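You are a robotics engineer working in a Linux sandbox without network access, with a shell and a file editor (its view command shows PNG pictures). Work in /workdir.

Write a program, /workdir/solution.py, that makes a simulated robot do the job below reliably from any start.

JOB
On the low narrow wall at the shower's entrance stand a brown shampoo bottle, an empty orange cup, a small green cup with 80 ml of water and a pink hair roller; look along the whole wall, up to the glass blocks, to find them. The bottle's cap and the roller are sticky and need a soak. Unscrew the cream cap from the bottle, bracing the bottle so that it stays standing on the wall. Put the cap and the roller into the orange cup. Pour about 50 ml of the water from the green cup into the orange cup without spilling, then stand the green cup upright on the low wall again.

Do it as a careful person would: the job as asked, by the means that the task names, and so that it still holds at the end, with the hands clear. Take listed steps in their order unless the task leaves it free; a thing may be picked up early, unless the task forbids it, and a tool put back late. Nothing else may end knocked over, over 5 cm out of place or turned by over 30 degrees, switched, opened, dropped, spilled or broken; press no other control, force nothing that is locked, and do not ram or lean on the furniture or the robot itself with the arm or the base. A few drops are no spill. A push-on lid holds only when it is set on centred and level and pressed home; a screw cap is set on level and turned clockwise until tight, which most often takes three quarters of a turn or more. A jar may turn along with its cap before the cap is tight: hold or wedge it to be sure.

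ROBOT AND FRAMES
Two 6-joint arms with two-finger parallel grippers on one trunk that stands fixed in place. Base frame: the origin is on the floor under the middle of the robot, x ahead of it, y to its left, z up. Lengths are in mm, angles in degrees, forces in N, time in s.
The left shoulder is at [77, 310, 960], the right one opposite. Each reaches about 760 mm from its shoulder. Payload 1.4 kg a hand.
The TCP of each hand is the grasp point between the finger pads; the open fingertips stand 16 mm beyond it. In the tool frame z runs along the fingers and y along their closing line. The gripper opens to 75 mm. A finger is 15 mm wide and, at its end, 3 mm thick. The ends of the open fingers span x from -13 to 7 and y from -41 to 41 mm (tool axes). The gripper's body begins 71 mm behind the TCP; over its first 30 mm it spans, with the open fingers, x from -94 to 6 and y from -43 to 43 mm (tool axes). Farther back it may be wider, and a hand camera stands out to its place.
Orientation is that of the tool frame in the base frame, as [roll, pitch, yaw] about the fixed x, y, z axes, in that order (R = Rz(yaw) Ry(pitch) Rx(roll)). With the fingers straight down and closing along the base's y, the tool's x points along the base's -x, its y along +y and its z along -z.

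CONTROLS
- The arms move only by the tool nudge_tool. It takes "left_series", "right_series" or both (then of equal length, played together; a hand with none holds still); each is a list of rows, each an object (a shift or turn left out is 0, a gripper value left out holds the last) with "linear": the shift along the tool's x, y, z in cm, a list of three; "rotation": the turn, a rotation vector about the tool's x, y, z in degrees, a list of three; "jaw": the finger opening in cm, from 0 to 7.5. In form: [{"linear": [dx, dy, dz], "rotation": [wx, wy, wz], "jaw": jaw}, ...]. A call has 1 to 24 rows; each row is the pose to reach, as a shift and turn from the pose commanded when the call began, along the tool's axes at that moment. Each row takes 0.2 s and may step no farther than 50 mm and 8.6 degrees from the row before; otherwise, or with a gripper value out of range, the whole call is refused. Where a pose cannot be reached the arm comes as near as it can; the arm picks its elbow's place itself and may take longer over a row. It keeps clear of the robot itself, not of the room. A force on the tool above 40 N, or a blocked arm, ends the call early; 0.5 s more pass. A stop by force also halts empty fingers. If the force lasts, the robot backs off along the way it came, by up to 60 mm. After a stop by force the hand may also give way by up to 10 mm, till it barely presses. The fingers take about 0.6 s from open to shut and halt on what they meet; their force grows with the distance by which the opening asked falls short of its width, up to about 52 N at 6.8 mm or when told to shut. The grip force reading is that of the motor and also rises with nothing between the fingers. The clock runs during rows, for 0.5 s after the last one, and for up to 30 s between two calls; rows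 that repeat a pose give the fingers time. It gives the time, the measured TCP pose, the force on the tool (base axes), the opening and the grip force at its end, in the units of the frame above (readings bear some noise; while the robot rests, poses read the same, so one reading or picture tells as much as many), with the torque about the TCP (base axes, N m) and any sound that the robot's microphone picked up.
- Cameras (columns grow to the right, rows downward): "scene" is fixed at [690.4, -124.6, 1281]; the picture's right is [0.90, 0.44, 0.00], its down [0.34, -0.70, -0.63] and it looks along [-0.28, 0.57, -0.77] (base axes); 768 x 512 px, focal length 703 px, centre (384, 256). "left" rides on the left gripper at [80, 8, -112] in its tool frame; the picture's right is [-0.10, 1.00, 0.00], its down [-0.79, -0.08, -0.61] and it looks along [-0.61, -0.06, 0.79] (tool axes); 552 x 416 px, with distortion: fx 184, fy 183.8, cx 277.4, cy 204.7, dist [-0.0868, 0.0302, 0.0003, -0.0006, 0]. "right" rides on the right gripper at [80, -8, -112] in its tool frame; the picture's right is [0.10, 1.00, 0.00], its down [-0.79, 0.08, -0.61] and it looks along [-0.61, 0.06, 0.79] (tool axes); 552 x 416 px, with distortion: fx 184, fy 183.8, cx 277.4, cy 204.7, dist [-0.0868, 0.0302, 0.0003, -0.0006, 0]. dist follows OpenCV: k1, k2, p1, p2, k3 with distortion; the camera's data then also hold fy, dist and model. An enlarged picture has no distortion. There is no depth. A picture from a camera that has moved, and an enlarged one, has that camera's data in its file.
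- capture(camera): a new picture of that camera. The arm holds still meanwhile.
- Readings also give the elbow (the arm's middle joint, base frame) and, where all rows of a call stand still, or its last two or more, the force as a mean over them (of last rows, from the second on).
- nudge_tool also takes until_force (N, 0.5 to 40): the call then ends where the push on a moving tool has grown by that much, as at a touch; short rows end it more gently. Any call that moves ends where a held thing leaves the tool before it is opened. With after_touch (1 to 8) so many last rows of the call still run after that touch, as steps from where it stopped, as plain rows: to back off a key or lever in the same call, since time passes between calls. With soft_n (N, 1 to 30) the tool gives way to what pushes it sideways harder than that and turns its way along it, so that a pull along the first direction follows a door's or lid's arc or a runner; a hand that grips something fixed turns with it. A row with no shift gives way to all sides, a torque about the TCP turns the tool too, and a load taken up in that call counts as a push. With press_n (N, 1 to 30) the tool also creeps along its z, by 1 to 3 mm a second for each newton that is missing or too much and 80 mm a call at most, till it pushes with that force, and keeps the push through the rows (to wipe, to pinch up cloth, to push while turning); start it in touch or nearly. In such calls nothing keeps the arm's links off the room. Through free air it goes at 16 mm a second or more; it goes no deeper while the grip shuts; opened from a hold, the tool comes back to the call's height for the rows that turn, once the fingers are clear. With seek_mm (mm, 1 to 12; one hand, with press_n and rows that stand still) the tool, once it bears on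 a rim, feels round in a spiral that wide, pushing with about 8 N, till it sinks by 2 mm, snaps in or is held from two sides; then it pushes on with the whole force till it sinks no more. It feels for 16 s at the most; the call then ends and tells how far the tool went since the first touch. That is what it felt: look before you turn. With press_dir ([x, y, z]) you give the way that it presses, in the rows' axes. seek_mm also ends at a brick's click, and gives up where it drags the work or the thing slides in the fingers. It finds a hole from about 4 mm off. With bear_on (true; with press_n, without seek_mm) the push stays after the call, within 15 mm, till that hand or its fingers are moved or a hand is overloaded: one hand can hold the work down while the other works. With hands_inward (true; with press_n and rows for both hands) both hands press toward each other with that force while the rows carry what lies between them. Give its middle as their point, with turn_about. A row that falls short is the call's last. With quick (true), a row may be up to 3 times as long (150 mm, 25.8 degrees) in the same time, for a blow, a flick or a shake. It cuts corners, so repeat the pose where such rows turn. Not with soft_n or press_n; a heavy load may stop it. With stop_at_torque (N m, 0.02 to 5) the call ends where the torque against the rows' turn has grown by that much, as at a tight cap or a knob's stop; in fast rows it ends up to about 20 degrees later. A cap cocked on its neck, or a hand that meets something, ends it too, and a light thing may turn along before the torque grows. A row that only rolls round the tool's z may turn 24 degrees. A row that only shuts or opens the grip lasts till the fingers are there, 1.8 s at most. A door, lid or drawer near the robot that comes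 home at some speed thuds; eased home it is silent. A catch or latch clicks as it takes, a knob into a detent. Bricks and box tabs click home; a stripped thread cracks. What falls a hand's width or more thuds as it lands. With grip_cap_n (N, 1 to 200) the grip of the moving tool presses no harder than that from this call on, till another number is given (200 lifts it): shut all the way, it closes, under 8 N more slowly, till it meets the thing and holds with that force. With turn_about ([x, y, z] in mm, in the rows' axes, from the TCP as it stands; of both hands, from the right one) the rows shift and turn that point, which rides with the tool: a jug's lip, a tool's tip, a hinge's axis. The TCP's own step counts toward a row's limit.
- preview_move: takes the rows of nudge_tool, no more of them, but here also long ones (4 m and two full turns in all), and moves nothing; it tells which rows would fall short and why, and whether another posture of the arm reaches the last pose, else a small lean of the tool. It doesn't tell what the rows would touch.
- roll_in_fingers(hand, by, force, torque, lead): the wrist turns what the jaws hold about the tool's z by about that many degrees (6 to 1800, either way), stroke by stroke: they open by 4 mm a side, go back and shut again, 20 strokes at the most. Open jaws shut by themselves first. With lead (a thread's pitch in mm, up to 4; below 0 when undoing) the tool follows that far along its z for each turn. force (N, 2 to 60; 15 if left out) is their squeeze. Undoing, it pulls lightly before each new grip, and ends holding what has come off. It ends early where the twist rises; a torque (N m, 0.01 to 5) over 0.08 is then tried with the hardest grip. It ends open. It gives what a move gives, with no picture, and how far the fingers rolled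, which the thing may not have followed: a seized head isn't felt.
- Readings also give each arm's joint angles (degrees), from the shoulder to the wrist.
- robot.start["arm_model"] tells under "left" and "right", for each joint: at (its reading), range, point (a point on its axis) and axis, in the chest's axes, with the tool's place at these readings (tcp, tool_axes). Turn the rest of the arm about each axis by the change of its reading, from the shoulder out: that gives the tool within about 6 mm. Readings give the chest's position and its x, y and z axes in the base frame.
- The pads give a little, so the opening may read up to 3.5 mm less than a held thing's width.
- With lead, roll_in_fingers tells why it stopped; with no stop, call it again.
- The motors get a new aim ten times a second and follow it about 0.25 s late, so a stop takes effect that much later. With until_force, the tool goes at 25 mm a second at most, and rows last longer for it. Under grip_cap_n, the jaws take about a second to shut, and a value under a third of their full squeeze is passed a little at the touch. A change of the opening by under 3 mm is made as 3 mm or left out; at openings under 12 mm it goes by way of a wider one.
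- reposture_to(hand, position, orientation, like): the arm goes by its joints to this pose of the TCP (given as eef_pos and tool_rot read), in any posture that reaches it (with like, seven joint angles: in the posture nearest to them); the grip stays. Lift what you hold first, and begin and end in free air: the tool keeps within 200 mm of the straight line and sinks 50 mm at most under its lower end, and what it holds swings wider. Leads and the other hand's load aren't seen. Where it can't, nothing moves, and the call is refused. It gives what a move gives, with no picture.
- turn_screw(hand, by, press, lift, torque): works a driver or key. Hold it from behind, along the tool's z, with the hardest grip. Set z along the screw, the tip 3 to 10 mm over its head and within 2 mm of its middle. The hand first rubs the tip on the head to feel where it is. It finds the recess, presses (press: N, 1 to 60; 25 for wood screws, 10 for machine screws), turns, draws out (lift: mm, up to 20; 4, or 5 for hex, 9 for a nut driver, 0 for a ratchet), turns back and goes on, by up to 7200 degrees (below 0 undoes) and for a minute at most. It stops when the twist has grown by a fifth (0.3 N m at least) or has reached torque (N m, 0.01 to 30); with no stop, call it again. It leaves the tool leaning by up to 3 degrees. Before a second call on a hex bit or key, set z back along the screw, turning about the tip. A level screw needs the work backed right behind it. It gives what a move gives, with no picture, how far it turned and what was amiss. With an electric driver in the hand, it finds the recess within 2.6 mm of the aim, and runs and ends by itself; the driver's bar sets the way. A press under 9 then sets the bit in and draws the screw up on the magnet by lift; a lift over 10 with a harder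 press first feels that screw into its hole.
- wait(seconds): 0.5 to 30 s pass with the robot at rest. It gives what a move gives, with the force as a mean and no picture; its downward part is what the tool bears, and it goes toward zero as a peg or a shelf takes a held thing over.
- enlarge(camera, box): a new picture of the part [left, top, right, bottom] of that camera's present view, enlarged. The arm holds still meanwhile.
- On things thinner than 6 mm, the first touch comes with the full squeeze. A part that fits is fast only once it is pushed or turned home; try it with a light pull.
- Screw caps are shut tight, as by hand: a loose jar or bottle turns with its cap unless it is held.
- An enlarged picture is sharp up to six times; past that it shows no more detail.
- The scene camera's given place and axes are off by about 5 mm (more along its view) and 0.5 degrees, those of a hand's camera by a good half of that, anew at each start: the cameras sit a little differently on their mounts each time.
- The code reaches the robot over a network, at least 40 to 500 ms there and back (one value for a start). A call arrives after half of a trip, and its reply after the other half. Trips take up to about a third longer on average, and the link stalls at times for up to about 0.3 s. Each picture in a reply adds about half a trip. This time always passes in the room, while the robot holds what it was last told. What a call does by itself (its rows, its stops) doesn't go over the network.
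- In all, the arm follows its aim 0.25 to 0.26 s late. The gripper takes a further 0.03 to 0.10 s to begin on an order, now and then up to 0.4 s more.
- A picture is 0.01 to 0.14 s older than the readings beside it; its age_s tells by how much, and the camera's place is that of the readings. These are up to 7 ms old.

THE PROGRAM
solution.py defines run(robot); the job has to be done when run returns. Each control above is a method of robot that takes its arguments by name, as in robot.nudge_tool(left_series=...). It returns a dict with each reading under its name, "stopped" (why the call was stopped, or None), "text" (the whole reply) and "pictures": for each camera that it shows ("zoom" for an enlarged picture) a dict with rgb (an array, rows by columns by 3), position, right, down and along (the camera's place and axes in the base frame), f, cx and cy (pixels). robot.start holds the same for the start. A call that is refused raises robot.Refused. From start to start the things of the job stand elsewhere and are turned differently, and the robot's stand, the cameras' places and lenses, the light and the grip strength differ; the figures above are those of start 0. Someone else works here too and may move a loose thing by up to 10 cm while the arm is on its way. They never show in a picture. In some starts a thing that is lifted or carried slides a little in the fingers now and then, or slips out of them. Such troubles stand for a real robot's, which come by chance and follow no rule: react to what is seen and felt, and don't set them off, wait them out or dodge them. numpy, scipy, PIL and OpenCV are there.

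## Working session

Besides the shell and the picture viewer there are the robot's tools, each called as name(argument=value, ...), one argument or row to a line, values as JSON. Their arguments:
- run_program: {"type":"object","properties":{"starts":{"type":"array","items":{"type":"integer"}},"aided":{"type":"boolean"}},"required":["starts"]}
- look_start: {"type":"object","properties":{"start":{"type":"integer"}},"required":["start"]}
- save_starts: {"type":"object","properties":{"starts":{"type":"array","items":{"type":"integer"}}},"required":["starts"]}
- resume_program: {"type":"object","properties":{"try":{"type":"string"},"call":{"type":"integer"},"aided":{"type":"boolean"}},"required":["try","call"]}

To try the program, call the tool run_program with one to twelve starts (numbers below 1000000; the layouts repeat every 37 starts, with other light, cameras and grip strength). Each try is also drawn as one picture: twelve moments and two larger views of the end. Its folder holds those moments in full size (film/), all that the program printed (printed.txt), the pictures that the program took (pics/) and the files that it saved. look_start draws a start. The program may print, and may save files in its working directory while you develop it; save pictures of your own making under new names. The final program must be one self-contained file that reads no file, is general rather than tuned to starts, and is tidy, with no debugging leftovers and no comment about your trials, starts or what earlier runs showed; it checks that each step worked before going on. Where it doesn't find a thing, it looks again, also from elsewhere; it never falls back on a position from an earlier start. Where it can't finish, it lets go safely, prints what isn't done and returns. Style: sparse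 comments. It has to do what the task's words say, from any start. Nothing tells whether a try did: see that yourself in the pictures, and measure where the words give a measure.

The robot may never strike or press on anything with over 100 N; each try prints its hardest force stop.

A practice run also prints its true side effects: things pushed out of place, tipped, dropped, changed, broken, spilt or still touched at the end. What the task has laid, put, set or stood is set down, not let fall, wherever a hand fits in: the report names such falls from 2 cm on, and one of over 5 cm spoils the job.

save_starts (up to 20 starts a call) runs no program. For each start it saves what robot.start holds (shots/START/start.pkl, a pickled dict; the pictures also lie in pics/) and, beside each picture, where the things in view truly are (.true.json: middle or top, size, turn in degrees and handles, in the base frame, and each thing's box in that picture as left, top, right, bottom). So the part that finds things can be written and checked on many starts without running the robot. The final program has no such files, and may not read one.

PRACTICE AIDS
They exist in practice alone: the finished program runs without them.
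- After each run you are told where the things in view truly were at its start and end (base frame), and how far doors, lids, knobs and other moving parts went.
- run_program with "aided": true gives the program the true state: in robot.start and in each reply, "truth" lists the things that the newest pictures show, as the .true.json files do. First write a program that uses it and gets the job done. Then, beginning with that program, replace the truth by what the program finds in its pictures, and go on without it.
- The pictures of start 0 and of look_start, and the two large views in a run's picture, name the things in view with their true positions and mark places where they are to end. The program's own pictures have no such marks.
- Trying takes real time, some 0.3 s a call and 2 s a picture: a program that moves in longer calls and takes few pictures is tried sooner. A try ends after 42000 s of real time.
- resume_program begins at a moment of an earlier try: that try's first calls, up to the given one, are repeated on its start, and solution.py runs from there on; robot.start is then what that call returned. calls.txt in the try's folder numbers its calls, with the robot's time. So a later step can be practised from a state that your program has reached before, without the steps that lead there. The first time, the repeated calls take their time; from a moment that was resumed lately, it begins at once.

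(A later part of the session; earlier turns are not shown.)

```bash
cd /workdir/dev; cat job.py
```

```text
PULL, THREAD = 4.0, 3.0
PORTION = 50.0


class Job:
    def __init__(self, robot):
        self.robot, self.room = robot, Room(robot)
        self.arms = self.left, self.right = [Arm(robot, self.room, side) for side in ("left", "right")]
        self.homes, self.full, self.upset, self.missed = {}, None, False, set()

    def other(self, arm):
        return self.right if arm is self.left else self.left

    def highest_first(self):
        return sorted(self.arms, key=lambda arm: -arm.place()[0][2])

    def park(self, arm, beside=None):
        """Take an arm away from the wall, the scene camera's sight of it, and the other arm at the angles beside."""
        def gaps(q):
            with supposing(self.other(arm), q=self.other(arm).q if beside is None else beside):
                return arm.clearance(q, thin=4)

        if arm.parked and (beside is None or gaps(arm.q) > 30):
            return
        outward = 1 if arm is self.left else -1
        swing, reach, height, pitch, roll = grid(
            np.arange(-50, 41, 15), (170, 220, 270), (880, 950, 1020), (90, 60), (-60, 0, 60)).T
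        p = np.c_[arm.chain.base[:2] + reach[:, None] * aim(outward * swing, 0)[:, :2, 2], height]
        goals = arm.solve(p, aim(outward * swing, pitch, roll))
        good = (arm.ease(goals) > 5) & (self.room.local(p)[:, 0] < WALL_END - 60)
        goals, swing = goals[good], swing[good]
        X, radii = arm.cloud(goals, thin=6)
        wall = self.room.spot(*grid(np.arange(-250, 250, 30), [0], (0, 100, 190)).T)
        sight = cKDTree(np.linspace(wall, self.room.eye.p, 30).reshape(-1, 3)).query(X)[0] - radii
        work = box_distance(self.room.local(X), (-330, -110, 0), (WALL_END, 110, 420)) - radii
        gap = np.minimum(arm.clearance(goals, thin=4), gaps(goals))
        arm.travel(goals, 3 * np.minimum(gap, 55) + np.minimum(sight.min(1), 60) + np.minimum(work.min(1), 80)
                   + np.minimum(swing, 0) - np.abs(goals - arm.q).sum(1) / 20)
        arm.parked = True

    def park_both(self):
        for arm in self.highest_first():
            self.park(arm)

    def view_from_above(self, arm, u, unlike=()):
        """Bring the hand's camera over that part of the wall, in a posture unlike the given ones."""
        self.park(self.other(arm))
        target = self.room.spot(u, 0, 60)
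        along, across, height, heading, pitch, roll = grid(
            (-60, 0, 60), (0, 50), (250, 290), (-40, -20, 0, 20, 40), (50, 70, 90), (-50, 0, 50)).T
        R = aim(bearing(target - arm.chain.base) + heading, pitch, roll)
        p = self.room.spot(u + along, across, height)
        goals = arm.solve(p, R)
        sight = unit(target - p - R @ CAMERA)[:, None] @ R @ [-0.2, 0, 0.98]
        good = (arm.ease(goals) > 6) & (sight[:, 0] > 0.85)
        goals, sight = goals[good], sight[good, 0]
        marks = np.minimum(arm.clearance(goals, thin=4) - 2 * arm.vagueness(), 30) + 100 * sight
        for q in unlike:
            marks += np.minimum(np.abs(goals - q).sum(1), 150) / 8
        arm.travel(goals, marks)

    def peer_into(self, name, slant):
        """Close views into a cup from the hands' cameras, that many degrees off its axis."""
        heading, pitch, height = grid(HEADINGS, np.array([88, 100, 110]) - slant, (260, 300)).T
        eye = self.room.things[name].p + height[:, None] * (UP - np.tan(np.radians(slant)) * aim(heading, 0)[..., 2])
        R = aim(heading, pitch)
        for arm in sorted(self.arms, key=lambda arm: arm.parked):
            goals = arm.solve(eye - R @ CAMERA, R)
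            self.park(self.other(arm))
            goals = goals[arm.ease(goals) > 3]
            gaps = arm.clearance(goals, thin=2) if len(goals) else np.zeros(0)
            if (gaps > 12).any():
                arm.travel(goals[gaps > 12], (np.minimum(gaps, 30) - np.abs(goals - arm.q).sum(1) / 8)[gaps > 12])
                yield arm.closeup(surface(self.room.things[name]))

    def get_bearings(self, arm):
        """Let an arm find out how it sits, by looking at the things from a few postures."""
        places = sorted(map(self.room.along, self.room.things.values()),
                        key=lambda u: np.linalg.norm(self.room.spot(u) - arm.chain.base))
        postures = []
        for u in np.resize(np.minimum(places[:2], 60), 4):
            self.view_from_above(arm, u, postures)
            postures.append(arm.q)
            arm.calibrate()
            matches = arm.look()[1]
            if len(postures) > 1 and sum(map(sound, matches.values())) > 1:
                return
        raise Trouble(f"the {arm.side} hand's camera does not make out the things")

    def survey(self, names):
        """Look with the scene camera. Where someone has moved a thing, its home moves with it."""
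        before, seen, moved = dict(self.room.things), self.room.survey(names), []
        for name in sorted(seen & before.keys()):
            old, new = before[name], self.room.things[name]
            distance = np.linalg.norm(new.p - old.p)
            moved += [name] if distance > 8 else []
            if distance > 20 and name in self.homes:
                self.homes[name] = self.homes[name].moved(self.homes[name].p + new.p - old.p,
                                                          bearing(new.R[:, 0]) - bearing(old.R[:, 0]))
        return seen, moved

    def watch(self):
        seen, moved = self.survey(list(self.room.things))
        if moved:
            raise Trouble(f"moved: {', '.join(moved)}")
        return seen

    def look_at(self, arm, name):
        """Look with a hand's camera. A thing that should show and doesn't has to be found anew first."""
        match = arm.look()[1][name]
        if not sound(match) and match.total > 40 and name not in self.missed and name not in self.watch():
            self.missed.add(name)
            raise Trouble(f"the {name} does not show where it was")

    def look_for(self, arm, names):
        """Look with a hand's camera, also for things that don't show where they were; returns those that are seen."""
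        view, matches = arm.look()
        seen = {name for name, match in matches.items() if sound(match)}
        for name in sorted(set(names) - seen):
            thing = self.room.search(view, name)
            if thing:
                self.room.things[name] = thing
                seen.add(name)
        return seen

    def find(self, names):
        """Make sure where things stand: by the scene camera, and failing that by the hands' cameras."""
        self.park_both()
        missing = set(names) - self.survey(names)[0]
        for u, arm in itertools.product((60, -60, 130, -170), self.arms):
            if missing and not arm.held and np.linalg.norm((self.room.spot(u) - arm.chain.base)[:2]) < 650:
                try:
                    self.view_from_above(arm, u)
                except NoWay:
                    continue
                missing -= self.look_for(arm, missing)
        if missing:
            raise Trouble(f"not found: {', '.join(missing)}")

    def stand_off(self, arm, p, R, height=205):
        """Angles for waiting over a pose, if may be with the whole hand above the tallest thing."""
        goals = arm.solve(p + np.arange(0, 200, 15)[:, None] * UP, np.tile(R, (14, 1, 1)))
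        goals = goals[:max(1, np.argmin(np.r_[arm.ease(goals) > 1, False]))]
        lowest = self.room.local(arm.cloud(goals, thin=4)[0])[..., 2].min(1)
        return goals[np.argmax(np.minimum(lowest, height) + 3 * np.minimum(arm.clearance(goals, thin=2), 25))]

    def reach(self, arm, name, offset, R, opening, steepen=0.0):
        """Bring the open fingers round a thing, with their grasp point at that offset from its foot."""
        planned = self.room.things[name].p
        goal = lambda back: backed(self.room.things[name].p + offset, R, back, steepen)
        arm.jaw(opening)
        arm.travel(self.stand_off(arm, *goal(55)))
        self.watch()
        arm.look()
        arm.travel(arm.solve(*goal(55)), pace=18)
        self.watch()
        for back in 55, 25, 0:
            arm.way_out = opening, 55 - back, steepen
            arm.line(*goal(back), within=1.5 if back else 1)
            self.look_at(arm, name)
            if np.linalg.norm(self.room.things[name].p - planned) > 9:
                raise Trouble(f"the {name} is not where it was")
        arm.line(*goal(0), within=1)
        arm.empty_droop = arm.droop

    def let_go(self, arm, opening):
        arm.held, arm.load = None, 0.0
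        arm.jaw(opening)
        arm.droop = np.zeros(6)

    def withdraw(self, arm):
        """Open the fingers and draw them back the way they came."""
        opening, depth, steepen = arm.way_out
        arm.relax()
        self.let_go(arm, opening)
        path = arm.straight(arm.place(), backed(*arm.place(), depth, steepen))
        path = path[:max(2, np.argmin(np.r_[arm.ease(path) > -2, False]))]
        if not arm.allowed(path):
            self.park(self.other(arm))
        arm.way_out = None
        arm.follow(path, 10)

    def pick(self, name, grasp):
        arm, grip, heading, pitch = grasp
        self.park(self.other(arm), arm.solve(self.room.things[name].p + grip.height * UP, aim(heading, pitch)))
        self.reach(arm, name, grip.height * UP, aim(heading, pitch), grip.opening)
        if abs(arm.jaw(0, grip.force) - grip.width + 1) > 5:
            raise Trouble(f"the fingers did not close on the {name} as they should")
        arm.held, arm.load, arm.width = self.room.things.pop(name).into(*arm.place()), grip.mass, arm.opening
        arm.held.p[1] = 0
        self.room.sighted.pop(name, None)
        arm.rise(HOVER, pace=3, within=1.5)
        arm.look()

    def put_down(self, arm):
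        """Note the held thing as standing on the wall right under where it is."""
        thing = arm.held.out_of(*arm.place())
        self.room.things[thing.name] = Thing(thing.name, np.r_[thing.p[:2], WALL_HEIGHT],
                                             turn(bearing(thing.R[:, 0]) * UP), thing.parts)
        arm.held = None
        return thing.name

    def set_down(self, arm, foot, R):
        """Stand the held thing on the wall from just above, and draw the hand back."""
        for _ in range(2):
            arm.look()
            arm.line(*arm.upright_at(foot + HOVER * UP, R), pace=8, within=1.5)
        arm.line(*arm.upright_at(foot + 2 * UP, R), pace=3, within=1.5)
        arm.line(*arm.upright_at(foot - 2 * UP, R), pace=3)
        name = self.put_down(arm)
        self.withdraw(arm)
        match = arm.look()[1][name]
        if name not in self.room.survey([name]) and not sound(match):
            raise Trouble(f"the {name} does not show where it was set down")

    def stand(self, arm, near, R):
        """Carry the held thing to a free part of the wall and set it down."""
        marks, feet, turns = plan_stand(arm, near, R, arm.way_out[0])
        k = arm.travel(arm.solve(feet + 20 * UP - turns @ arm.held.p, turns), marks, pace=12)
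        self.watch()
        self.set_down(arm, feet[k], turns[k])

    def shift(self, shifts):
        for _, grasp, goal, yaw, lift, turn_at in shifts:
            arm = grasp.arm
            self.pick(goal.name, grasp)
            if lift > HOVER:
                arm.rise(lift - HOVER)
            way = (goal.p - arm.held.out_of(*arm.place()).p) * [1, 1, 0]
            arm.sweep(*shift_poses(arm.place(), way, yaw, turn_at), pace=10)
            self.set_down(arm, goal.p, aim(grasp.heading + yaw, grasp.pitch))

    def put_back(self, name):
        if astray(self.room.things[name], self.homes[name]):
            self.shift(plan_return(self.room, self.homes, name))

    def brace(self, holder, stance):
        bottle = self.room.things["bottle"]
        p, R = brace_pose(bottle, *stance)
        self.park(self.other(holder), holder.solve(p, R))
        self.reach(holder, "bottle", p - bottle.p, R, 62, STEEPEN)
        if not 30 < holder.jaw(0, 30) < 47:
            raise Trouble("the fingers did not close on the bottle's flat sides")
        order = holder.chain.inverse(*holder.order)
        push = next((force for force in (PRESS, 3.5, 2.5) if holder.ease(order + holder.give(force)) > 2.5), 1.5)
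        holder.strain(holder.give(push))

    def comes_away(self, turner, holder):
        """Try the cap with a light pull, and if it yields, with as much again."""
        height = lambda: turner.place()[0][2] - holder.place()[0][2]
        low, pull = height(), turner.give(-PULL)
        free_rise = turner.place(turner.q + pull)[0][2] - turner.place()[0][2]
        for pulls, share in (1, 0.25), (2, 0.8):
            turner.strain(pull)
            if height() - low < share * free_rise:
                turner.strain(-pulls * pull)
                return False
        return True

    def unscrew(self, turner, holder):
        """Turn the cap stroke by stroke till it comes away."""
        sweep, pitch, first = plan_stroke(turner, self.room.things["bottle"], 0.5)
        if sweep < 20:
            raise Trouble("there is no room to turn the cap")
        self.reach(turner, "bottle", CAP_GRIP * UP, aim(first, pitch), 44)
        for turned in range(sweep, 1100, sweep):
            if abs(turner.jaw(0, 40) - 30) > 4:
                raise Trouble("the fingers did not close on the cap")
            self.room.cap_tight, turner.width = False, turner.opening
            cap = Thing("cap", turner.place()[0] - (CAP_GRIP - CAP_FOOT) * UP).into(*turner.place())
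            for part in np.array_split(np.arange(sweep // 5), sweep // 55 + 1):
                turner.sweep(*shift_poses(turner.place(), len(part) * THREAD / 72 * UP, 5 * len(part), (0, 1)), pace=20)
            if self.comes_away(turner, holder) and turner.grips():
                turner.held, self.room.things["bottle"].parts = cap, SHAPES["bottle"][:1]
                return
            self.let_go(turner, 42)
            grasp = lambda: self.room.things["bottle"].p + (CAP_GRIP + THREAD * min(turned / 360, 1)) * UP
            turner.sweep(np.tile(grasp(), (13, 1)), aim(first + np.linspace(sweep, 0, 13), pitch), pace=25)
            turner.look()
            turner.line(grasp(), aim(first, pitch), within=1.2)
        raise Trouble("the cap does not come off")

    def open_bottle(self):
        for enough in 4, 0.3, 0.3:
            shifts, holder, stance = plan_opening(self.room, self.homes, enough)
            if not shifts:
                break
            self.shift(shifts)
        turner = self.other(holder)
        self.brace(holder, stance)
        self.unscrew(turner, holder)
        turner.travel(self.stand_off(turner, *turner.place(), 270), pace=15)
        turner.look()
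        self.withdraw(holder)

    def put_in(self, arm, floor):
        """Lower what the hand holds into the orange cup, as deep as the fingers fit, and let it go."""
        self.park(self.other(arm))
        self.watch()
        cup = self.room.things["orange"]
        plans = plan_dip(arm, floor, (0, -5, 5, -10, 10, -20, 20, -30, 30))
        goals = np.array([arm.solve(p + rise * UP, R) for _, p, R, rise in plans]).reshape(-1, 6)
        marks = np.array([plan[0] for plan in plans]) - np.abs(goals - arm.q).sum(1) / 100
        _, p, R, rise = plans[arm.travel(goals, marks)]
        self.watch()
        for k in 1, 0.5, 0:
            self.look_at(arm, "orange")
            arm.line(p + self.room.things["orange"].p - cup.p + k * rise * UP, R, pace=8, within=1)
        self.let_go(arm, arm.opening + 6)
        arm.way_out = None
        arm.rise(rise)

    def in_cup(self, name):
        return any(shows_inside(view, self.room.things["orange"], name) for view in self.peer_into("orange", 0))

    def soak(self, name, floor):
        """Get a thing into the orange cup, onto what lies there up to that height, and see that it is in."""
        arm = next((arm for arm in self.arms if arm.held), None)
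        if not arm:
            if name not in self.room.things:
                if self.in_cup(name):
                    return
                self.find([name])
            shifts, grasp = plan_access(self.room, self.homes, name, functools.partial(plan_drop, self.room, name, floor))
            self.shift(shifts)
            self.pick(name, grasp)
            arm = grasp.arm
        self.put_in(arm, floor)
        if not self.in_cup(name):
            raise Trouble(f"the {name} does not show in the orange cup")

    def soak_cap(self):
        if len(self.room.things["bottle"].parts) > 1:
            self.open_bottle()
        self.soak("cap", 2)

    def soak_roller(self):
        self.put_back("bottle")
        self.soak("roller", 33)

    def measure(self):
        """Millilitres in the green cup."""
        self.find(["green", "orange"])
        from_afar = self.room.scene(self.room.eye.frame(surface(self.room.things["green"])))
        for view in itertools.chain([from_afar], self.peer_into("green", 28)):
            known = self.room.things["green"]
            cup, match = refit(view, known, standing(known, 10), self.room.things.values(), (8, 5, 3, 2, 1, 1))
            level = sound(match) and waterline(view, cup)
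            if level:
                return water(level)
        raise Trouble("the water in the green cup does not show")

    def tip(self, volume, keep):
        """Pour from the green cup, which holds that volume, all but what it is to keep, and stand it down again."""
        first, last = tilt_to_keep(volume) - 11, tilt_to_keep(keep)
        shifts, (grasp, heading, way) = plan_access(self.room, self.homes, "green",
                                                    functools.partial(plan_pour, self.room, last))
        self.shift(shifts)
        arm, place = grasp.arm, self.room.things["green"].p
        self.pick("green", grasp)

        def poses(tilts):
            R = arm.upright_at(place, aim(heading, grasp.pitch))[1]
            return pour_poses(arm.held, self.room.things["orange"], R, aim(heading + way, 0)[:, 2], np.array(tilts))

        arm.travel(arm.solve(*poses([0]))[0], pace=12)
        self.watch()
        self.look_at(arm, "orange")
        arm.sweep(*poses(np.linspace(0, first, 12)), pace=10)
        self.watch()
        for _ in range(4):
            self.look_at(arm, "orange")
            p, R = (part[0] for part in poses([first]))
            settled = sound(arm.held_match) and np.linalg.norm(p - arm.place()[0]) < 4
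            arm.line(p, R, within=1)
            if settled:
                break
        else:
            raise Trouble("it does not show how the green cup lies in the fingers")
        path = arm.solve(*poses(pour_tilts(first, last)))
        if not arm.allowed(path):
            raise Trouble("the hand can't tip the green cup far enough")
        arm.send(path)
        arm.sweep(*poses(np.linspace(first, 0, 12)), pace=10)
        arm.look()
        self.stand(arm, place, aim(grasp.heading, grasp.pitch))

    def pour(self):
        for _ in range(3):
            volume = self.measure()
            self.full = self.full or volume
            if self.full - volume > PORTION - 6:
                return
            self.tip(volume, self.full - PORTION)
        raise Trouble("too little water has gone into the orange cup")

    def start(self):
        if self.room.R is None and not self.room.locate_wall():
            for arm in self.arms:
                arm.rise(60)
            raise Trouble("the wall is not in sight")
        self.room.survey(STANDING)
        for arm in self.right, self.left:
            arm.calibrate()
            arm.look()
            self.park(arm)
        self.room.things, self.room.sighted = {}, {}
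        self.room.locate_wall()
        self.find(STANDING)
        for arm in self.right, self.left:
            self.get_bearings(arm)
        self.homes = {name: self.room.things[name] for name in ("bottle", "orange")}

    def tidy(self):
        self.empty_hands()
        for name in self.homes:
            self.put_back(name)
        self.find([*self.homes, "green"])
        if any(astray(self.room.things[name], home) for name, home in self.homes.items()):
            raise Trouble("the bottle or the orange cup is out of its place")

    def empty_hands(self, keep=None):
        for arm in self.highest_first():
            if arm.held and not arm.grips():
                if arm.held.out_of(*arm.place()).p[2] < WALL_HEIGHT + 25:
                    self.put_down(arm)
                else:
                    self.let_go(arm, 60)
                    arm.way_out = None
            if arm.way_out and not arm.held:
                self.withdraw(arm)
        for arm in self.arms:
            if arm.held and arm.held.name != keep:
                p, R = arm.place()
                level = arm.upright_at(p, R)[1]
                arm.line(p + 30 * UP * (np.linalg.norm(turn_of(level @ R.T)) > 10), level, pace=20)
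                self.look_for(arm, self.missed & self.room.things.keys())
                self.stand(arm, np.r_[arm.held.out_of(*arm.place()).p[:2], WALL_HEIGHT], level)

    def recover(self):
        """Get the hands off the things, empty but for the cap, and see where everything stands now."""
        reply = self.robot.wait(seconds=1)
        for arm in self.arms:
            arm.read(reply)
        if self.homes:
            self.survey(list(self.room.things))
            self.empty_hands(keep="cap")
            self.find(sorted({*self.room.things, *self.homes, "green"}))
        self.upset = False

    def attempt(self, step):
        """Do a step; after a mishap put things right and try again. Returns whether it worked."""
        for _ in range(6):
            try:
                if self.upset:
                    self.recover()
                step()
                self.missed.clear()
                return True
            except Exception as trouble:
                self.upset = True
                print(f"{type(trouble).__name__}: {trouble}")
        return False

    def leave(self):
        """Take the hands away, whatever has become of the job."""
        if self.room.R is not None:
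            self.empty_hands()
            self.park_both()


def run(robot):
    job = Job(robot)
    steps = {"find the things": job.start, "unscrew the cap and put it into the orange cup": job.soak_cap,
             "put the roller into the orange cup": job.soak_roller, "pour the water and stand the green cup down": job.pour}
    undone = list(itertools.dropwhile(lambda name: job.attempt(steps[name]), steps))
    if job.homes and not job.attempt(job.tidy):
        undone.append("put the bottle and the orange cup back")
    job.homes.clear()
    if not job.attempt(job.leave):
        undone.append("take the hands away")
    print("Not done: " + "; ".join(undone) if undone else "Done.")
```

```bash
cd /workdir/dev; cat arm.py
```

```text
WHOLE_PICTURE = [0, 0, 552, 416]
TABLE = ((-75, -422, 797), (160, 422, 857))
CAMERA = np.array([80.0, 0, -112])
HELD_LEEWAY = np.array([1, 0.25, 1, 0.4, 1, 0.4])
FRICTION = np.array([0.2, 0.7, 0.3, 0.3, 0.3, 0.25])
SOFTNESS = np.array([0.72, 0.72, 0.72, 5.5, 5.5, 5.5])

# What sets an arm off its readings: joint offsets, sag per N m, the shoulder's shift and its tilt.
FLAWS = np.r_[np.zeros(6), 0, 0.04, 0.04, 0.48, 1.3, 0, np.zeros(3), 0, -0.97, 0]
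SPREAD = np.r_[2.4, 0.9, 0.9, 2.5, 1.3, 1.4, 0, 0.05, 0.05, 0.1, 0.5, 0, 12, 7, 3, 0.25, 0.3, 0]
DRIFT = np.r_[0, 0, 0, 0.12, 0.12, 0.12, np.zeros(6), 0.6, 0.6, 0.6, np.zeros(3)]
USUAL_TORQUES = np.array([0, 11, 3, 0.5, 0, 0])


def difference(pose, other):
    return np.r_[pose[0] - other[0], turn_of(pose[1] @ other[1].T)]


def carried(points, p, R):
    return points @ np.swapaxes(R, -1, -2) + p[..., None, :]


def nearest(X, points, radius):
    """Distances to the nearest of some balls; infinite where they are too far to matter."""
    return cKDTree(points).query(X, distance_upper_bound=radius + 80)[0] - radius


def chained(stops):
    return np.vstack([np.linspace(a, b, int(np.abs(b - a).max() / 1.5) + 2) for a, b in itertools.pairwise(stops)])


def explore(start, goal, free, low, high):
    """A path of angles, found by growing random trees from both ends till they meet; or None."""
    chance, trees = np.random.default_rng(0), ([[start]], [[goal]])
    for trial in range(250):
        target = np.clip(start + chance.random() * (goal - start) + chance.normal(size=6) * 35, low, high)
        branches = []
        for tree in trees[::1 if trial % 2 else -1]:
            branch = min(tree, key=lambda stops: np.abs(stops[-1] - target).sum())
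            path = chained([branch[-1], target])
            steps = np.argmin(np.r_[free(path), False])
            target = path[max(steps - 1, 0)]
            branches.append(branch + [target])
            if steps > 2:
                tree.append(branches[-1])
        if steps == len(path):
            first, second = branches[::1 if trial % 2 else -1]
            stops = list(chained(first + second[-2::-1])[:-1]) + [goal]
            for _ in range(40):
                i, j = sorted(chance.integers(len(stops), size=2))
                cut = chained([stops[i], stops[j]])
                if j > i + 2 and free(cut).all():
                    stops[i:j + 1] = cut
            return np.array(stops)
    return None


class Arm:
    """An arm that learns from its camera where it truly is. q are its angles as read; poses are true ones."""

    def __init__(self, robot, room, side):
        self.robot, self.room, self.side = robot, room, side
        self.chain = Chain(robot.start["arm_model"][side], np.array(robot.start["chest position"]))
        self.flaws, self.doubt = FLAWS.copy(), np.diag(SPREAD ** 2)
        self.mount, self.droop, self.empty_droop, self.slack = np.zeros(3), np.zeros(6), np.zeros(6), 0.0
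        self.held, self.held_match, self.mount_match = None, None, 0.6
        self.load, self.width, self.way_out, self.parked = 0.0, 0.0, None, False
        self.read(robot.start)
        self.order, self.trail, self.adrift = self.chain.forward(self.q)[:2], self.q[None], False
        room.arms.append(self)

    def read(self, reply):
        R = Rotation.from_euler("xyz", reply[self.side + "_tool_rot"], degrees=True).as_matrix()
        self.q = self.chain.inverse(np.array(reply[self.side + "_eef_pos"]), R)
        self.opening, self.joints = reply[self.side + "_opening"], reply[self.side + "_joint angles"]

    def bend(self, q, flaws):
        return flaws[:6] + flaws[6:12] * (self.chain.torques(q, self.load) - USUAL_TORQUES) - self.slack * np.eye(6)[0]

    def place(self, q=None, flaws=None):
        q, flaws = self.q if q is None else q, self.flaws if flaws is None else flaws
        p, R = self.chain.forward(q + self.bend(q, flaws))[:2]
        tilt = turn(flaws[15:])
        return (p - self.chain.base) @ tilt.T + self.chain.base + flaws[12:15], tilt @ R

    def solve(self, p, R):
        tilt = turn(self.flaws[15:])
        q = self.chain.inverse((p - self.chain.base - self.flaws[12:15]) @ tilt + self.chain.base, tilt.T @ R)
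        return q - self.bend(q - self.bend(q, self.flaws), self.flaws)

    def slopes(self, pose_of):
        pose = pose_of(self.flaws)
        return np.column_stack([difference(pose_of(self.flaws + step), pose) * 100 for step in np.eye(len(FLAWS)) / 100])

    def vagueness(self):
        """How far the hand may be from where it is thought to be (mm)."""
        A = self.slopes(lambda flaws: self.place(flaws=flaws))[:3]
        return np.sqrt(np.trace(A @ self.doubt @ A.T))

    def learn(self, pose_of, seen, noise):
        before = self.flaws
        for _ in range(3):
            A = self.slopes(pose_of)
            gain = self.doubt @ A.T @ np.linalg.inv(A @ self.doubt @ A.T + noise)
            self.flaws = before + gain @ (difference(seen, pose_of(self.flaws)) + A @ (self.flaws - before))
        self.doubt = self.doubt - gain @ A @ self.doubt

    def picture(self, box=WHOLE_PICTURE):
        """The hand camera's view, placed in the tool frame."""
        view = View(self.robot.enlarge(camera=self.side, box=box)["pictures"]["zoom"])
        p, R = self.chain.forward(self.q)[:2]
        view.p, view.R = (view.p - p) @ R + self.mount, R.T @ view.R
        return view

    def closeup(self, points):
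        """An enlarged view of the points, placed in the room."""
        whole = self.look()[0]
        view, (p, R) = self.picture(whole.frame(points)), self.place()
        for solid in hand_solids(self.opening):
            view.paint(view.free, solid, 0, 5)
        view.p, view.R = p + R @ view.p, R @ view.R
        return view

    def calibrate(self):
        """Find how the camera sits on its mount from where the open fingertips show."""
        view = self.picture([180, 130, 375, 277])
        view.paint(view.free, grid((-94, 6.5), (-70, 70), (-90, -37)), 0)
        fingers = Thing("fingers", np.zeros(3), parts=finger_outlines(self.opening))
        (match,), _ = fit(view, [fingers], [[4, 4, 4, 0, 0, 0]], reaches=(8, 6, 4, 3, 2, 2))
        if match.share > self.mount_match:
            self.mount, self.mount_match = self.mount - fingers.p, match.share

    def check_held(self, view):
        """See how the held thing lies in the fingers, where it may have slid down, and mask it."""
        held, down, tries = self.held, -self.place()[1][2], []
        for slide, leeway in (0, 2), (2, 8), (9, 8), (16, 8):
            thing, match = refit(view, held.moved(held.p + slide * down), leeway * HELD_LEEWAY, rim=True)
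            tries.append((match.hits - leeway - slide / 5, thing, match))
        _, thing, self.held_match = max(tries, key=lambda tried: tried[0])
        if sound(self.held_match):
            self.held = thing
        for _, solid in self.held.solids():
            view.paint(view.free, solid, 0, 5)

    def look(self):
        """Correct the arm's model and the things' places by a picture; returns it and the things' matches."""
        view, room = self.picture(), self.room
        if self.held:
            self.check_held(view)
        for solid in hand_solids(self.opening):
            view.paint(view.free, solid, 0, 5)
        offset, axes = view.p, view.R

        def camera(flaws):
            p, R = self.place(flaws=flaws)
            return p + R @ offset, R @ axes

        def settle_view():
            view.p, view.R = camera(self.flaws)
            A = self.slopes(camera)
            return A @ self.doubt @ A.T

        self.doubt = self.doubt + np.diag(DRIFT ** 2)
        spread = settle_view()
        room.mask(view, [arm for arm in room.arms if arm is not self])
        lines = view.align(room.R, (4, 2, 1, 0.6, 0.4) if np.trace(spread[3:, 3:]) > 1 else (1, 0.6, 0.4))
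        noise = np.eye(6) * 1e6
        noise[3:, 3:] = np.linalg.inv(lines + 0.1 * np.eye(3)) + 0.02 * np.eye(3)
        self.learn(camera, (view.p, view.R), noise)
        spread = settle_view()

        things = [thing.copy() for thing in room.things.values()]
        reach = np.sqrt(np.trace(spread[:3, :3]))
        if reach > 4:
            shifts = grid(*[np.linspace(-2.2 * reach, 2.2 * reach, 13)] * 3)
            score = sum(resemblance(view, thing.name, thing.p - shifts) for thing in things)
            view.p = view.p + shifts[np.argmax(score - 0.01 * (shifts ** 2).sum(1) / reach ** 2)]
        for reaches in (12, 8, 5, 3, 2), (3, 2, 2):
            if things:
                matches, noise = fit(view, things, [standing(thing, 2) for thing in things], room.things.values(),
                                     4 * spread, reaches)
                things = [thing for thing, match in zip(things, matches) if sound(match)]
        if things:
            self.learn(camera, (view.p, view.R), noise)
        settle_view()
        matches = {}
        for name, known in room.things.items():
            thing, matches[name] = refit(view, known, standing(known, 2), room.things.values(), (5, 3, 2, 2), rim=True)
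            if sound(matches[name]) and matches[name].hits > 30:
                room.things[name] = thing
        return view, matches

    def hand(self, opening, thin):
        return hand_points(5 * round((self.opening if opening is None else opening) / 5))[::thin]

    def cloud(self, q, opening=None, thin=1):
        """Centres and radii of balls that make up the hand, what it holds, and the links."""
        points = self.hand(opening, thin)
        if self.held:
            points = np.vstack([points, surface(self.held)[::thin]])
        centres, radii = self.chain.links(q + self.bend(q, self.flaws))
        centres = (centres - self.chain.base) @ turn(self.flaws[15:]).T + self.chain.base + self.flaws[12:15]
        return np.concatenate([carried(points, *self.place(q)), centres], -2), np.r_[np.zeros(len(points)), radii - 3]

    def as_read(self, q, opening=None, thin=1):
        """Points of the fingers and of the hand's body, and the links' balls, where the readings have them."""
        points = self.hand(opening, thin)
        X = carried(points, *self.chain.forward(q)[:2])
        return X[..., points[:, 2] > -62, :], X[..., points[:, 2] <= -62, :], *self.chain.links(q)

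    def ease(self, q):
        """By how much the angles keep off the joints' ends (degrees) and the robot's own table (about as many)."""
        centres, radii = self.chain.links(q)
        hand = carried(self.hand(75, 12), *self.chain.forward(q)[:2])
        table = np.minimum((box_distance(centres, *TABLE) - radii).min(-1), box_distance(hand, *TABLE).min(-1) - 16)
        return np.minimum(self.chain.leeway(q), (table - 2) / 2)

    def clearance(self, q, opening=None, thin=1, **spare):
        X, radii = self.cloud(q, opening, thin)
        gap = (self.room.distance(X, spare) - 1.2 * radii).min(-1)
        for arm in self.room.arms:
            if arm is not self:
                Y, reach = arm.cloud(arm.q)
                apart = np.minimum(nearest(X, Y[reach == 0], 3), nearest(X, Y[reach > 0], 39)) - radii
                gap = np.minimum.reduce([gap, apart.min(-1), self.berth(arm, q, opening, thin)])
        return gap

    def berth(self, other, q, opening, thin):
        """How far the robot's own guard is from halting the arms. It goes by the readings and lets fingers meet."""
        fingers, body, centres, radii = self.as_read(q, opening, thin)
        its_fingers, its_body, its_centres, _ = other.as_read(other.q)
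        its_hand = np.vstack([its_fingers, its_body])
        gap = lambda X, hand: np.minimum(nearest(X, hand, 0), nearest(X, its_centres, 42))
        gaps = gap(fingers, its_body), gap(body, its_hand), gap(centres, its_hand) - radii
        return np.concatenate(gaps, -1).min(-1) - self.room.guard

    def nudge(self, rows, **options):
        reply = self.robot.nudge_tool(**{self.side + "_series": rows}, **options)
        self.read(reply)
        self.parked, short = False, "out of reach" in reply["text"]
        if short:
            self.order, self.adrift = self.chain.forward(self.q + self.droop)[:2], True
            self.room.guard += 4 * ("other arm" in reply["text"])
        for arm in self.room.arms:
            arm.read(reply)
            if reply["stopped"]:
                arm.order, arm.droop, arm.adrift = arm.chain.forward(arm.q)[:2], np.zeros(6), False
        if reply["stopped"]:
            raise Blocked(f"the {self.side} arm was stopped: {reply['stopped']}")
        return not short

    def anchor(self):
        """Rows count from the commanded pose. Once a row has fallen short that is unknown, so set it outright."""
        p, R = self.order = self.chain.forward(self.q + self.droop)[:2]
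        with contextlib.suppress(self.robot.Refused):
            self.read(self.robot.reposture_to(hand=self.side, position=p.tolist(), like=self.joints,
                                              orientation=Rotation.from_matrix(R).as_euler("xyz", degrees=True).tolist()))
            self.adrift = False

    def rows(self, orders):
        (p0, R0), (p, R) = self.order, self.chain.forward(orders)[:2]
        turns = turn_of(R0.T @ R)
        for before, after in itertools.pairwise(turns):
            if np.linalg.norm(after - before) > 180:
                after -= 360 * unit(after)
        return [{"linear": shift.tolist(), "rotation": vector.tolist()} for shift, vector in zip((p - p0) @ R0 / 10, turns)]

    def allowed(self, path):
        """Whether the robot would run the whole path of angles."""
        stops = path[np.unique(np.linspace(0, len(path) - 1, 24).astype(int))] + self.droop
        return "short" not in self.robot.preview_move(**{self.side + "_series": self.rows(stops)})["text"]

    def send(self, goals):
        """One call through the goals, with the orders leading each joint by what its friction takes."""
        if self.adrift:
            self.anchor()
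        gap = self.chain.inverse(*self.order) - self.q
        lead = np.clip(gap - self.droop, -FRICTION, FRICTION)
        self.droop, orders = gap - lead, []
        for step, goal in zip(np.diff(np.vstack([self.q, goals]), axis=0), goals):
            lead = np.clip(lead + 10 * step, -FRICTION, FRICTION)
            self.slack = np.clip(self.slack + step[0], -0.15, 0.15)
            orders.append(goal + lead + self.droop)
        leap = difference(self.chain.forward(orders[0]), self.order)
        if np.linalg.norm(leap[:3]) > 45 or np.linalg.norm(leap[3:]) > 8.4:
            self.command(np.linspace(self.q + gap, orders[0], 13)[1:])
        self.trail = np.vstack([self.chain.inverse(*self.order), orders])
        self.command(self.trail[1:])
        if self.held and not self.grips():
            raise Trouble(f"the {self.held.name} slipped from the fingers")

    def command(self, orders):
        if not self.nudge(self.rows(orders)):
            raise Trouble(f"the {self.side} arm fell short of its goal")
        self.order = self.chain.forward(orders[-1])[:2]

    def grips(self):
        return self.opening > self.width - 5

    def follow(self, path, pace):
        """Run along a path of angles, by at most pace mm a row, starting and ending softly."""
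        p, R = self.chain.forward(path)[:2]
        turns = np.linalg.norm(turn_of(R[1:] @ R[:-1].transpose(0, 2, 1)), axis=1)
        run = np.r_[0, np.cumsum(np.maximum(np.linalg.norm(np.diff(p, axis=0), axis=1), 5 * turns) / pace + 1e-6)]
        calls = int(run[-1] / 14) + 1
        t = np.linspace(0, 1, int(1.5 * run[-1] / calls) + 4)[1:]
        for k in range(calls):
            at = (k + t * t * (3 - 2 * t)) * run[-1] / calls
            goals = np.column_stack([np.interp(at, run, angles) for angles in path.T])
            try:
                self.send(goals)
                miss = np.linalg.norm(self.place(goals[-1])[0] - self.place()[0])
                if miss > 22 or np.abs(goals[-1] - self.q).max() > 7:
                    raise Blocked(f"something holds the {self.side} arm back")
            except Blocked:
                self.back_off()
                raise

    def back_off(self):
        """Go back along the last call's way, unless what ended that call was the loss of the held thing."""
        if not self.held or self.grips():
            reached = np.abs(self.trail - self.chain.inverse(*self.order)).sum(1).argmin()
            self.command(self.trail[reached::-1][:24])

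    def straight(self, start, end, long_way=False):
        """Angles along the straight way between two poses."""
        twist = difference(end, start)
        if long_way:
            twist[3:] *= 1 - 360 / max(np.linalg.norm(twist[3:]), 1)
        t = np.linspace(0, 1, int(max(np.linalg.norm(twist[:3]), 3 * np.linalg.norm(twist[3:])) / 10) + 3)[:, None]
        return self.solve(start[0] + t * twist[:3],
                          Rotation.from_rotvec(t * twist[3:], degrees=True).as_matrix() @ start[1])

    def sweep(self, places, turns, pace):
        self.follow(np.vstack([self.q, self.solve(places, turns)[1:]]), pace)

    def upright_at(self, foot, R):
        """The tool pose near R that has the held thing upright, with its foot there."""
        R = turn(np.degrees(np.cross(R @ self.held.R[:, 2], UP))) @ R
        return foot - R @ self.held.p, R

    def line(self, p, R, pace=10, within=None):
        """Go straight to a pose, and correct what is left till it is within so many mm."""
        self.follow(self.straight(self.place(), (p, R)), pace)
        for _ in range(4 if within else 0):
            miss = difference((p, R), self.place())
            if np.linalg.norm(miss[:3]) < within and np.linalg.norm(miss[3:]) < within:
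                break
            self.send(np.tile(self.solve(p, R), (2, 1)))

    def rise(self, height, **options):
        p, R = self.place()
        self.line(p + height * UP, R, **options)

    def give(self, force, q=None):
        """By how much the soft joints give to a downward force (N) on the hand."""
        q = self.q if q is None else q
        return SOFTNESS * (self.chain.torques(q, force / 9.81) - self.chain.torques(q, 0))

    def strain(self, angles):
        self.send(self.q + np.linspace(0.125, 1, 8)[:, None] * angles)

    def relax(self):
        """Neither press nor bear, so that the hand stays where it is when the fingers open."""
        if self.adrift:
            self.anchor()
        with contextlib.suppress(Trouble):
            self.command(np.linspace(self.chain.inverse(*self.order), self.q + self.empty_droop, 9)[1:])

    def keeps_upright(self):
        return self.held is not None and self.held.name not in ("cap", "roller")

    def ways(self, goal):
        """Plain paths to the goal: direct, or up, across and down. What the hand holds stays upright."""
        start, end = self.place(), self.place(goal)
        for inward, rise in itertools.product((0, 25, 50), (None, 0, 20, 45, 80, 130)):
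            stops = [] if rise is None else [
                (np.r_[p[:2], max(start[0][2], end[0][2]) + rise] + inward * self.room.R[:, 1], R) for p, R in (start, end)]
            legs = list(itertools.pairwise([start, *stops, end]))
            if not self.keeps_upright():
                yield chained([self.q, *(self.solve(*stop) for stop in stops), goal])
            for long_way in (False, True) if self.keeps_upright() else ():
                yield np.vstack([self.straight(a, b, long_way and i == len(legs) // 2) for i, (a, b) in enumerate(legs)])

    def route(self, goal):
        ends = np.array([self.q, goal])
        near, eased = self.clearance(ends, thin=2), min(1, self.ease(ends).min() - 1)

        def free(path, margin):
            apart = np.abs(path[:, None] - ends).max(-1)
            good = self.ease(path) > eased
            if good.any():
                wanted = np.minimum(margin, (near - 3 + 0.6 * apart[good]).min(1))
                good[good] = self.clearance(path[good], thin=2) > wanted
            return good

        def options(margin):
            for path in self.ways(goal):
                if np.abs(np.diff(path, axis=0)).max() < 15 and all(free(path[k::4], margin).all() for k in (2, 0)):
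                    yield path
            if not self.keeps_upright():
                yield explore(self.q, goal, lambda q: free(q, margin), self.chain.low, self.chain.high)

        margins = np.r_[18, 8, [1] * bool(self.held)] + self.vagueness()
        paths = (path for margin in margins for path in options(margin))
        return next((path for path in paths if path is not None and self.allowed(path)), None)

    def travel(self, goals, marks=None, pace=28):
        """Go to a goal, or to the best of several that there is a clear way to; returns its index."""
        for k in [...] if marks is None else np.argsort(-marks)[:6]:
            path = self.route(goals[k])
            if path is not None:
                break
        else:
            raise NoWay(f"there is no clear way for the {self.side} arm")
        if not self.held:
            self.droop = np.zeros(6)
        self.follow(path, pace)
        self.doubt = self.doubt + np.diag(DRIFT ** 2) * min(4, np.abs(path[-1] - path[0]).sum() / 40)
        return k

    def jaw(self, opening, force=200):
        self.nudge([{"jaw": opening / 10}] * 3, grip_cap_n=force)
        return self.opening
```

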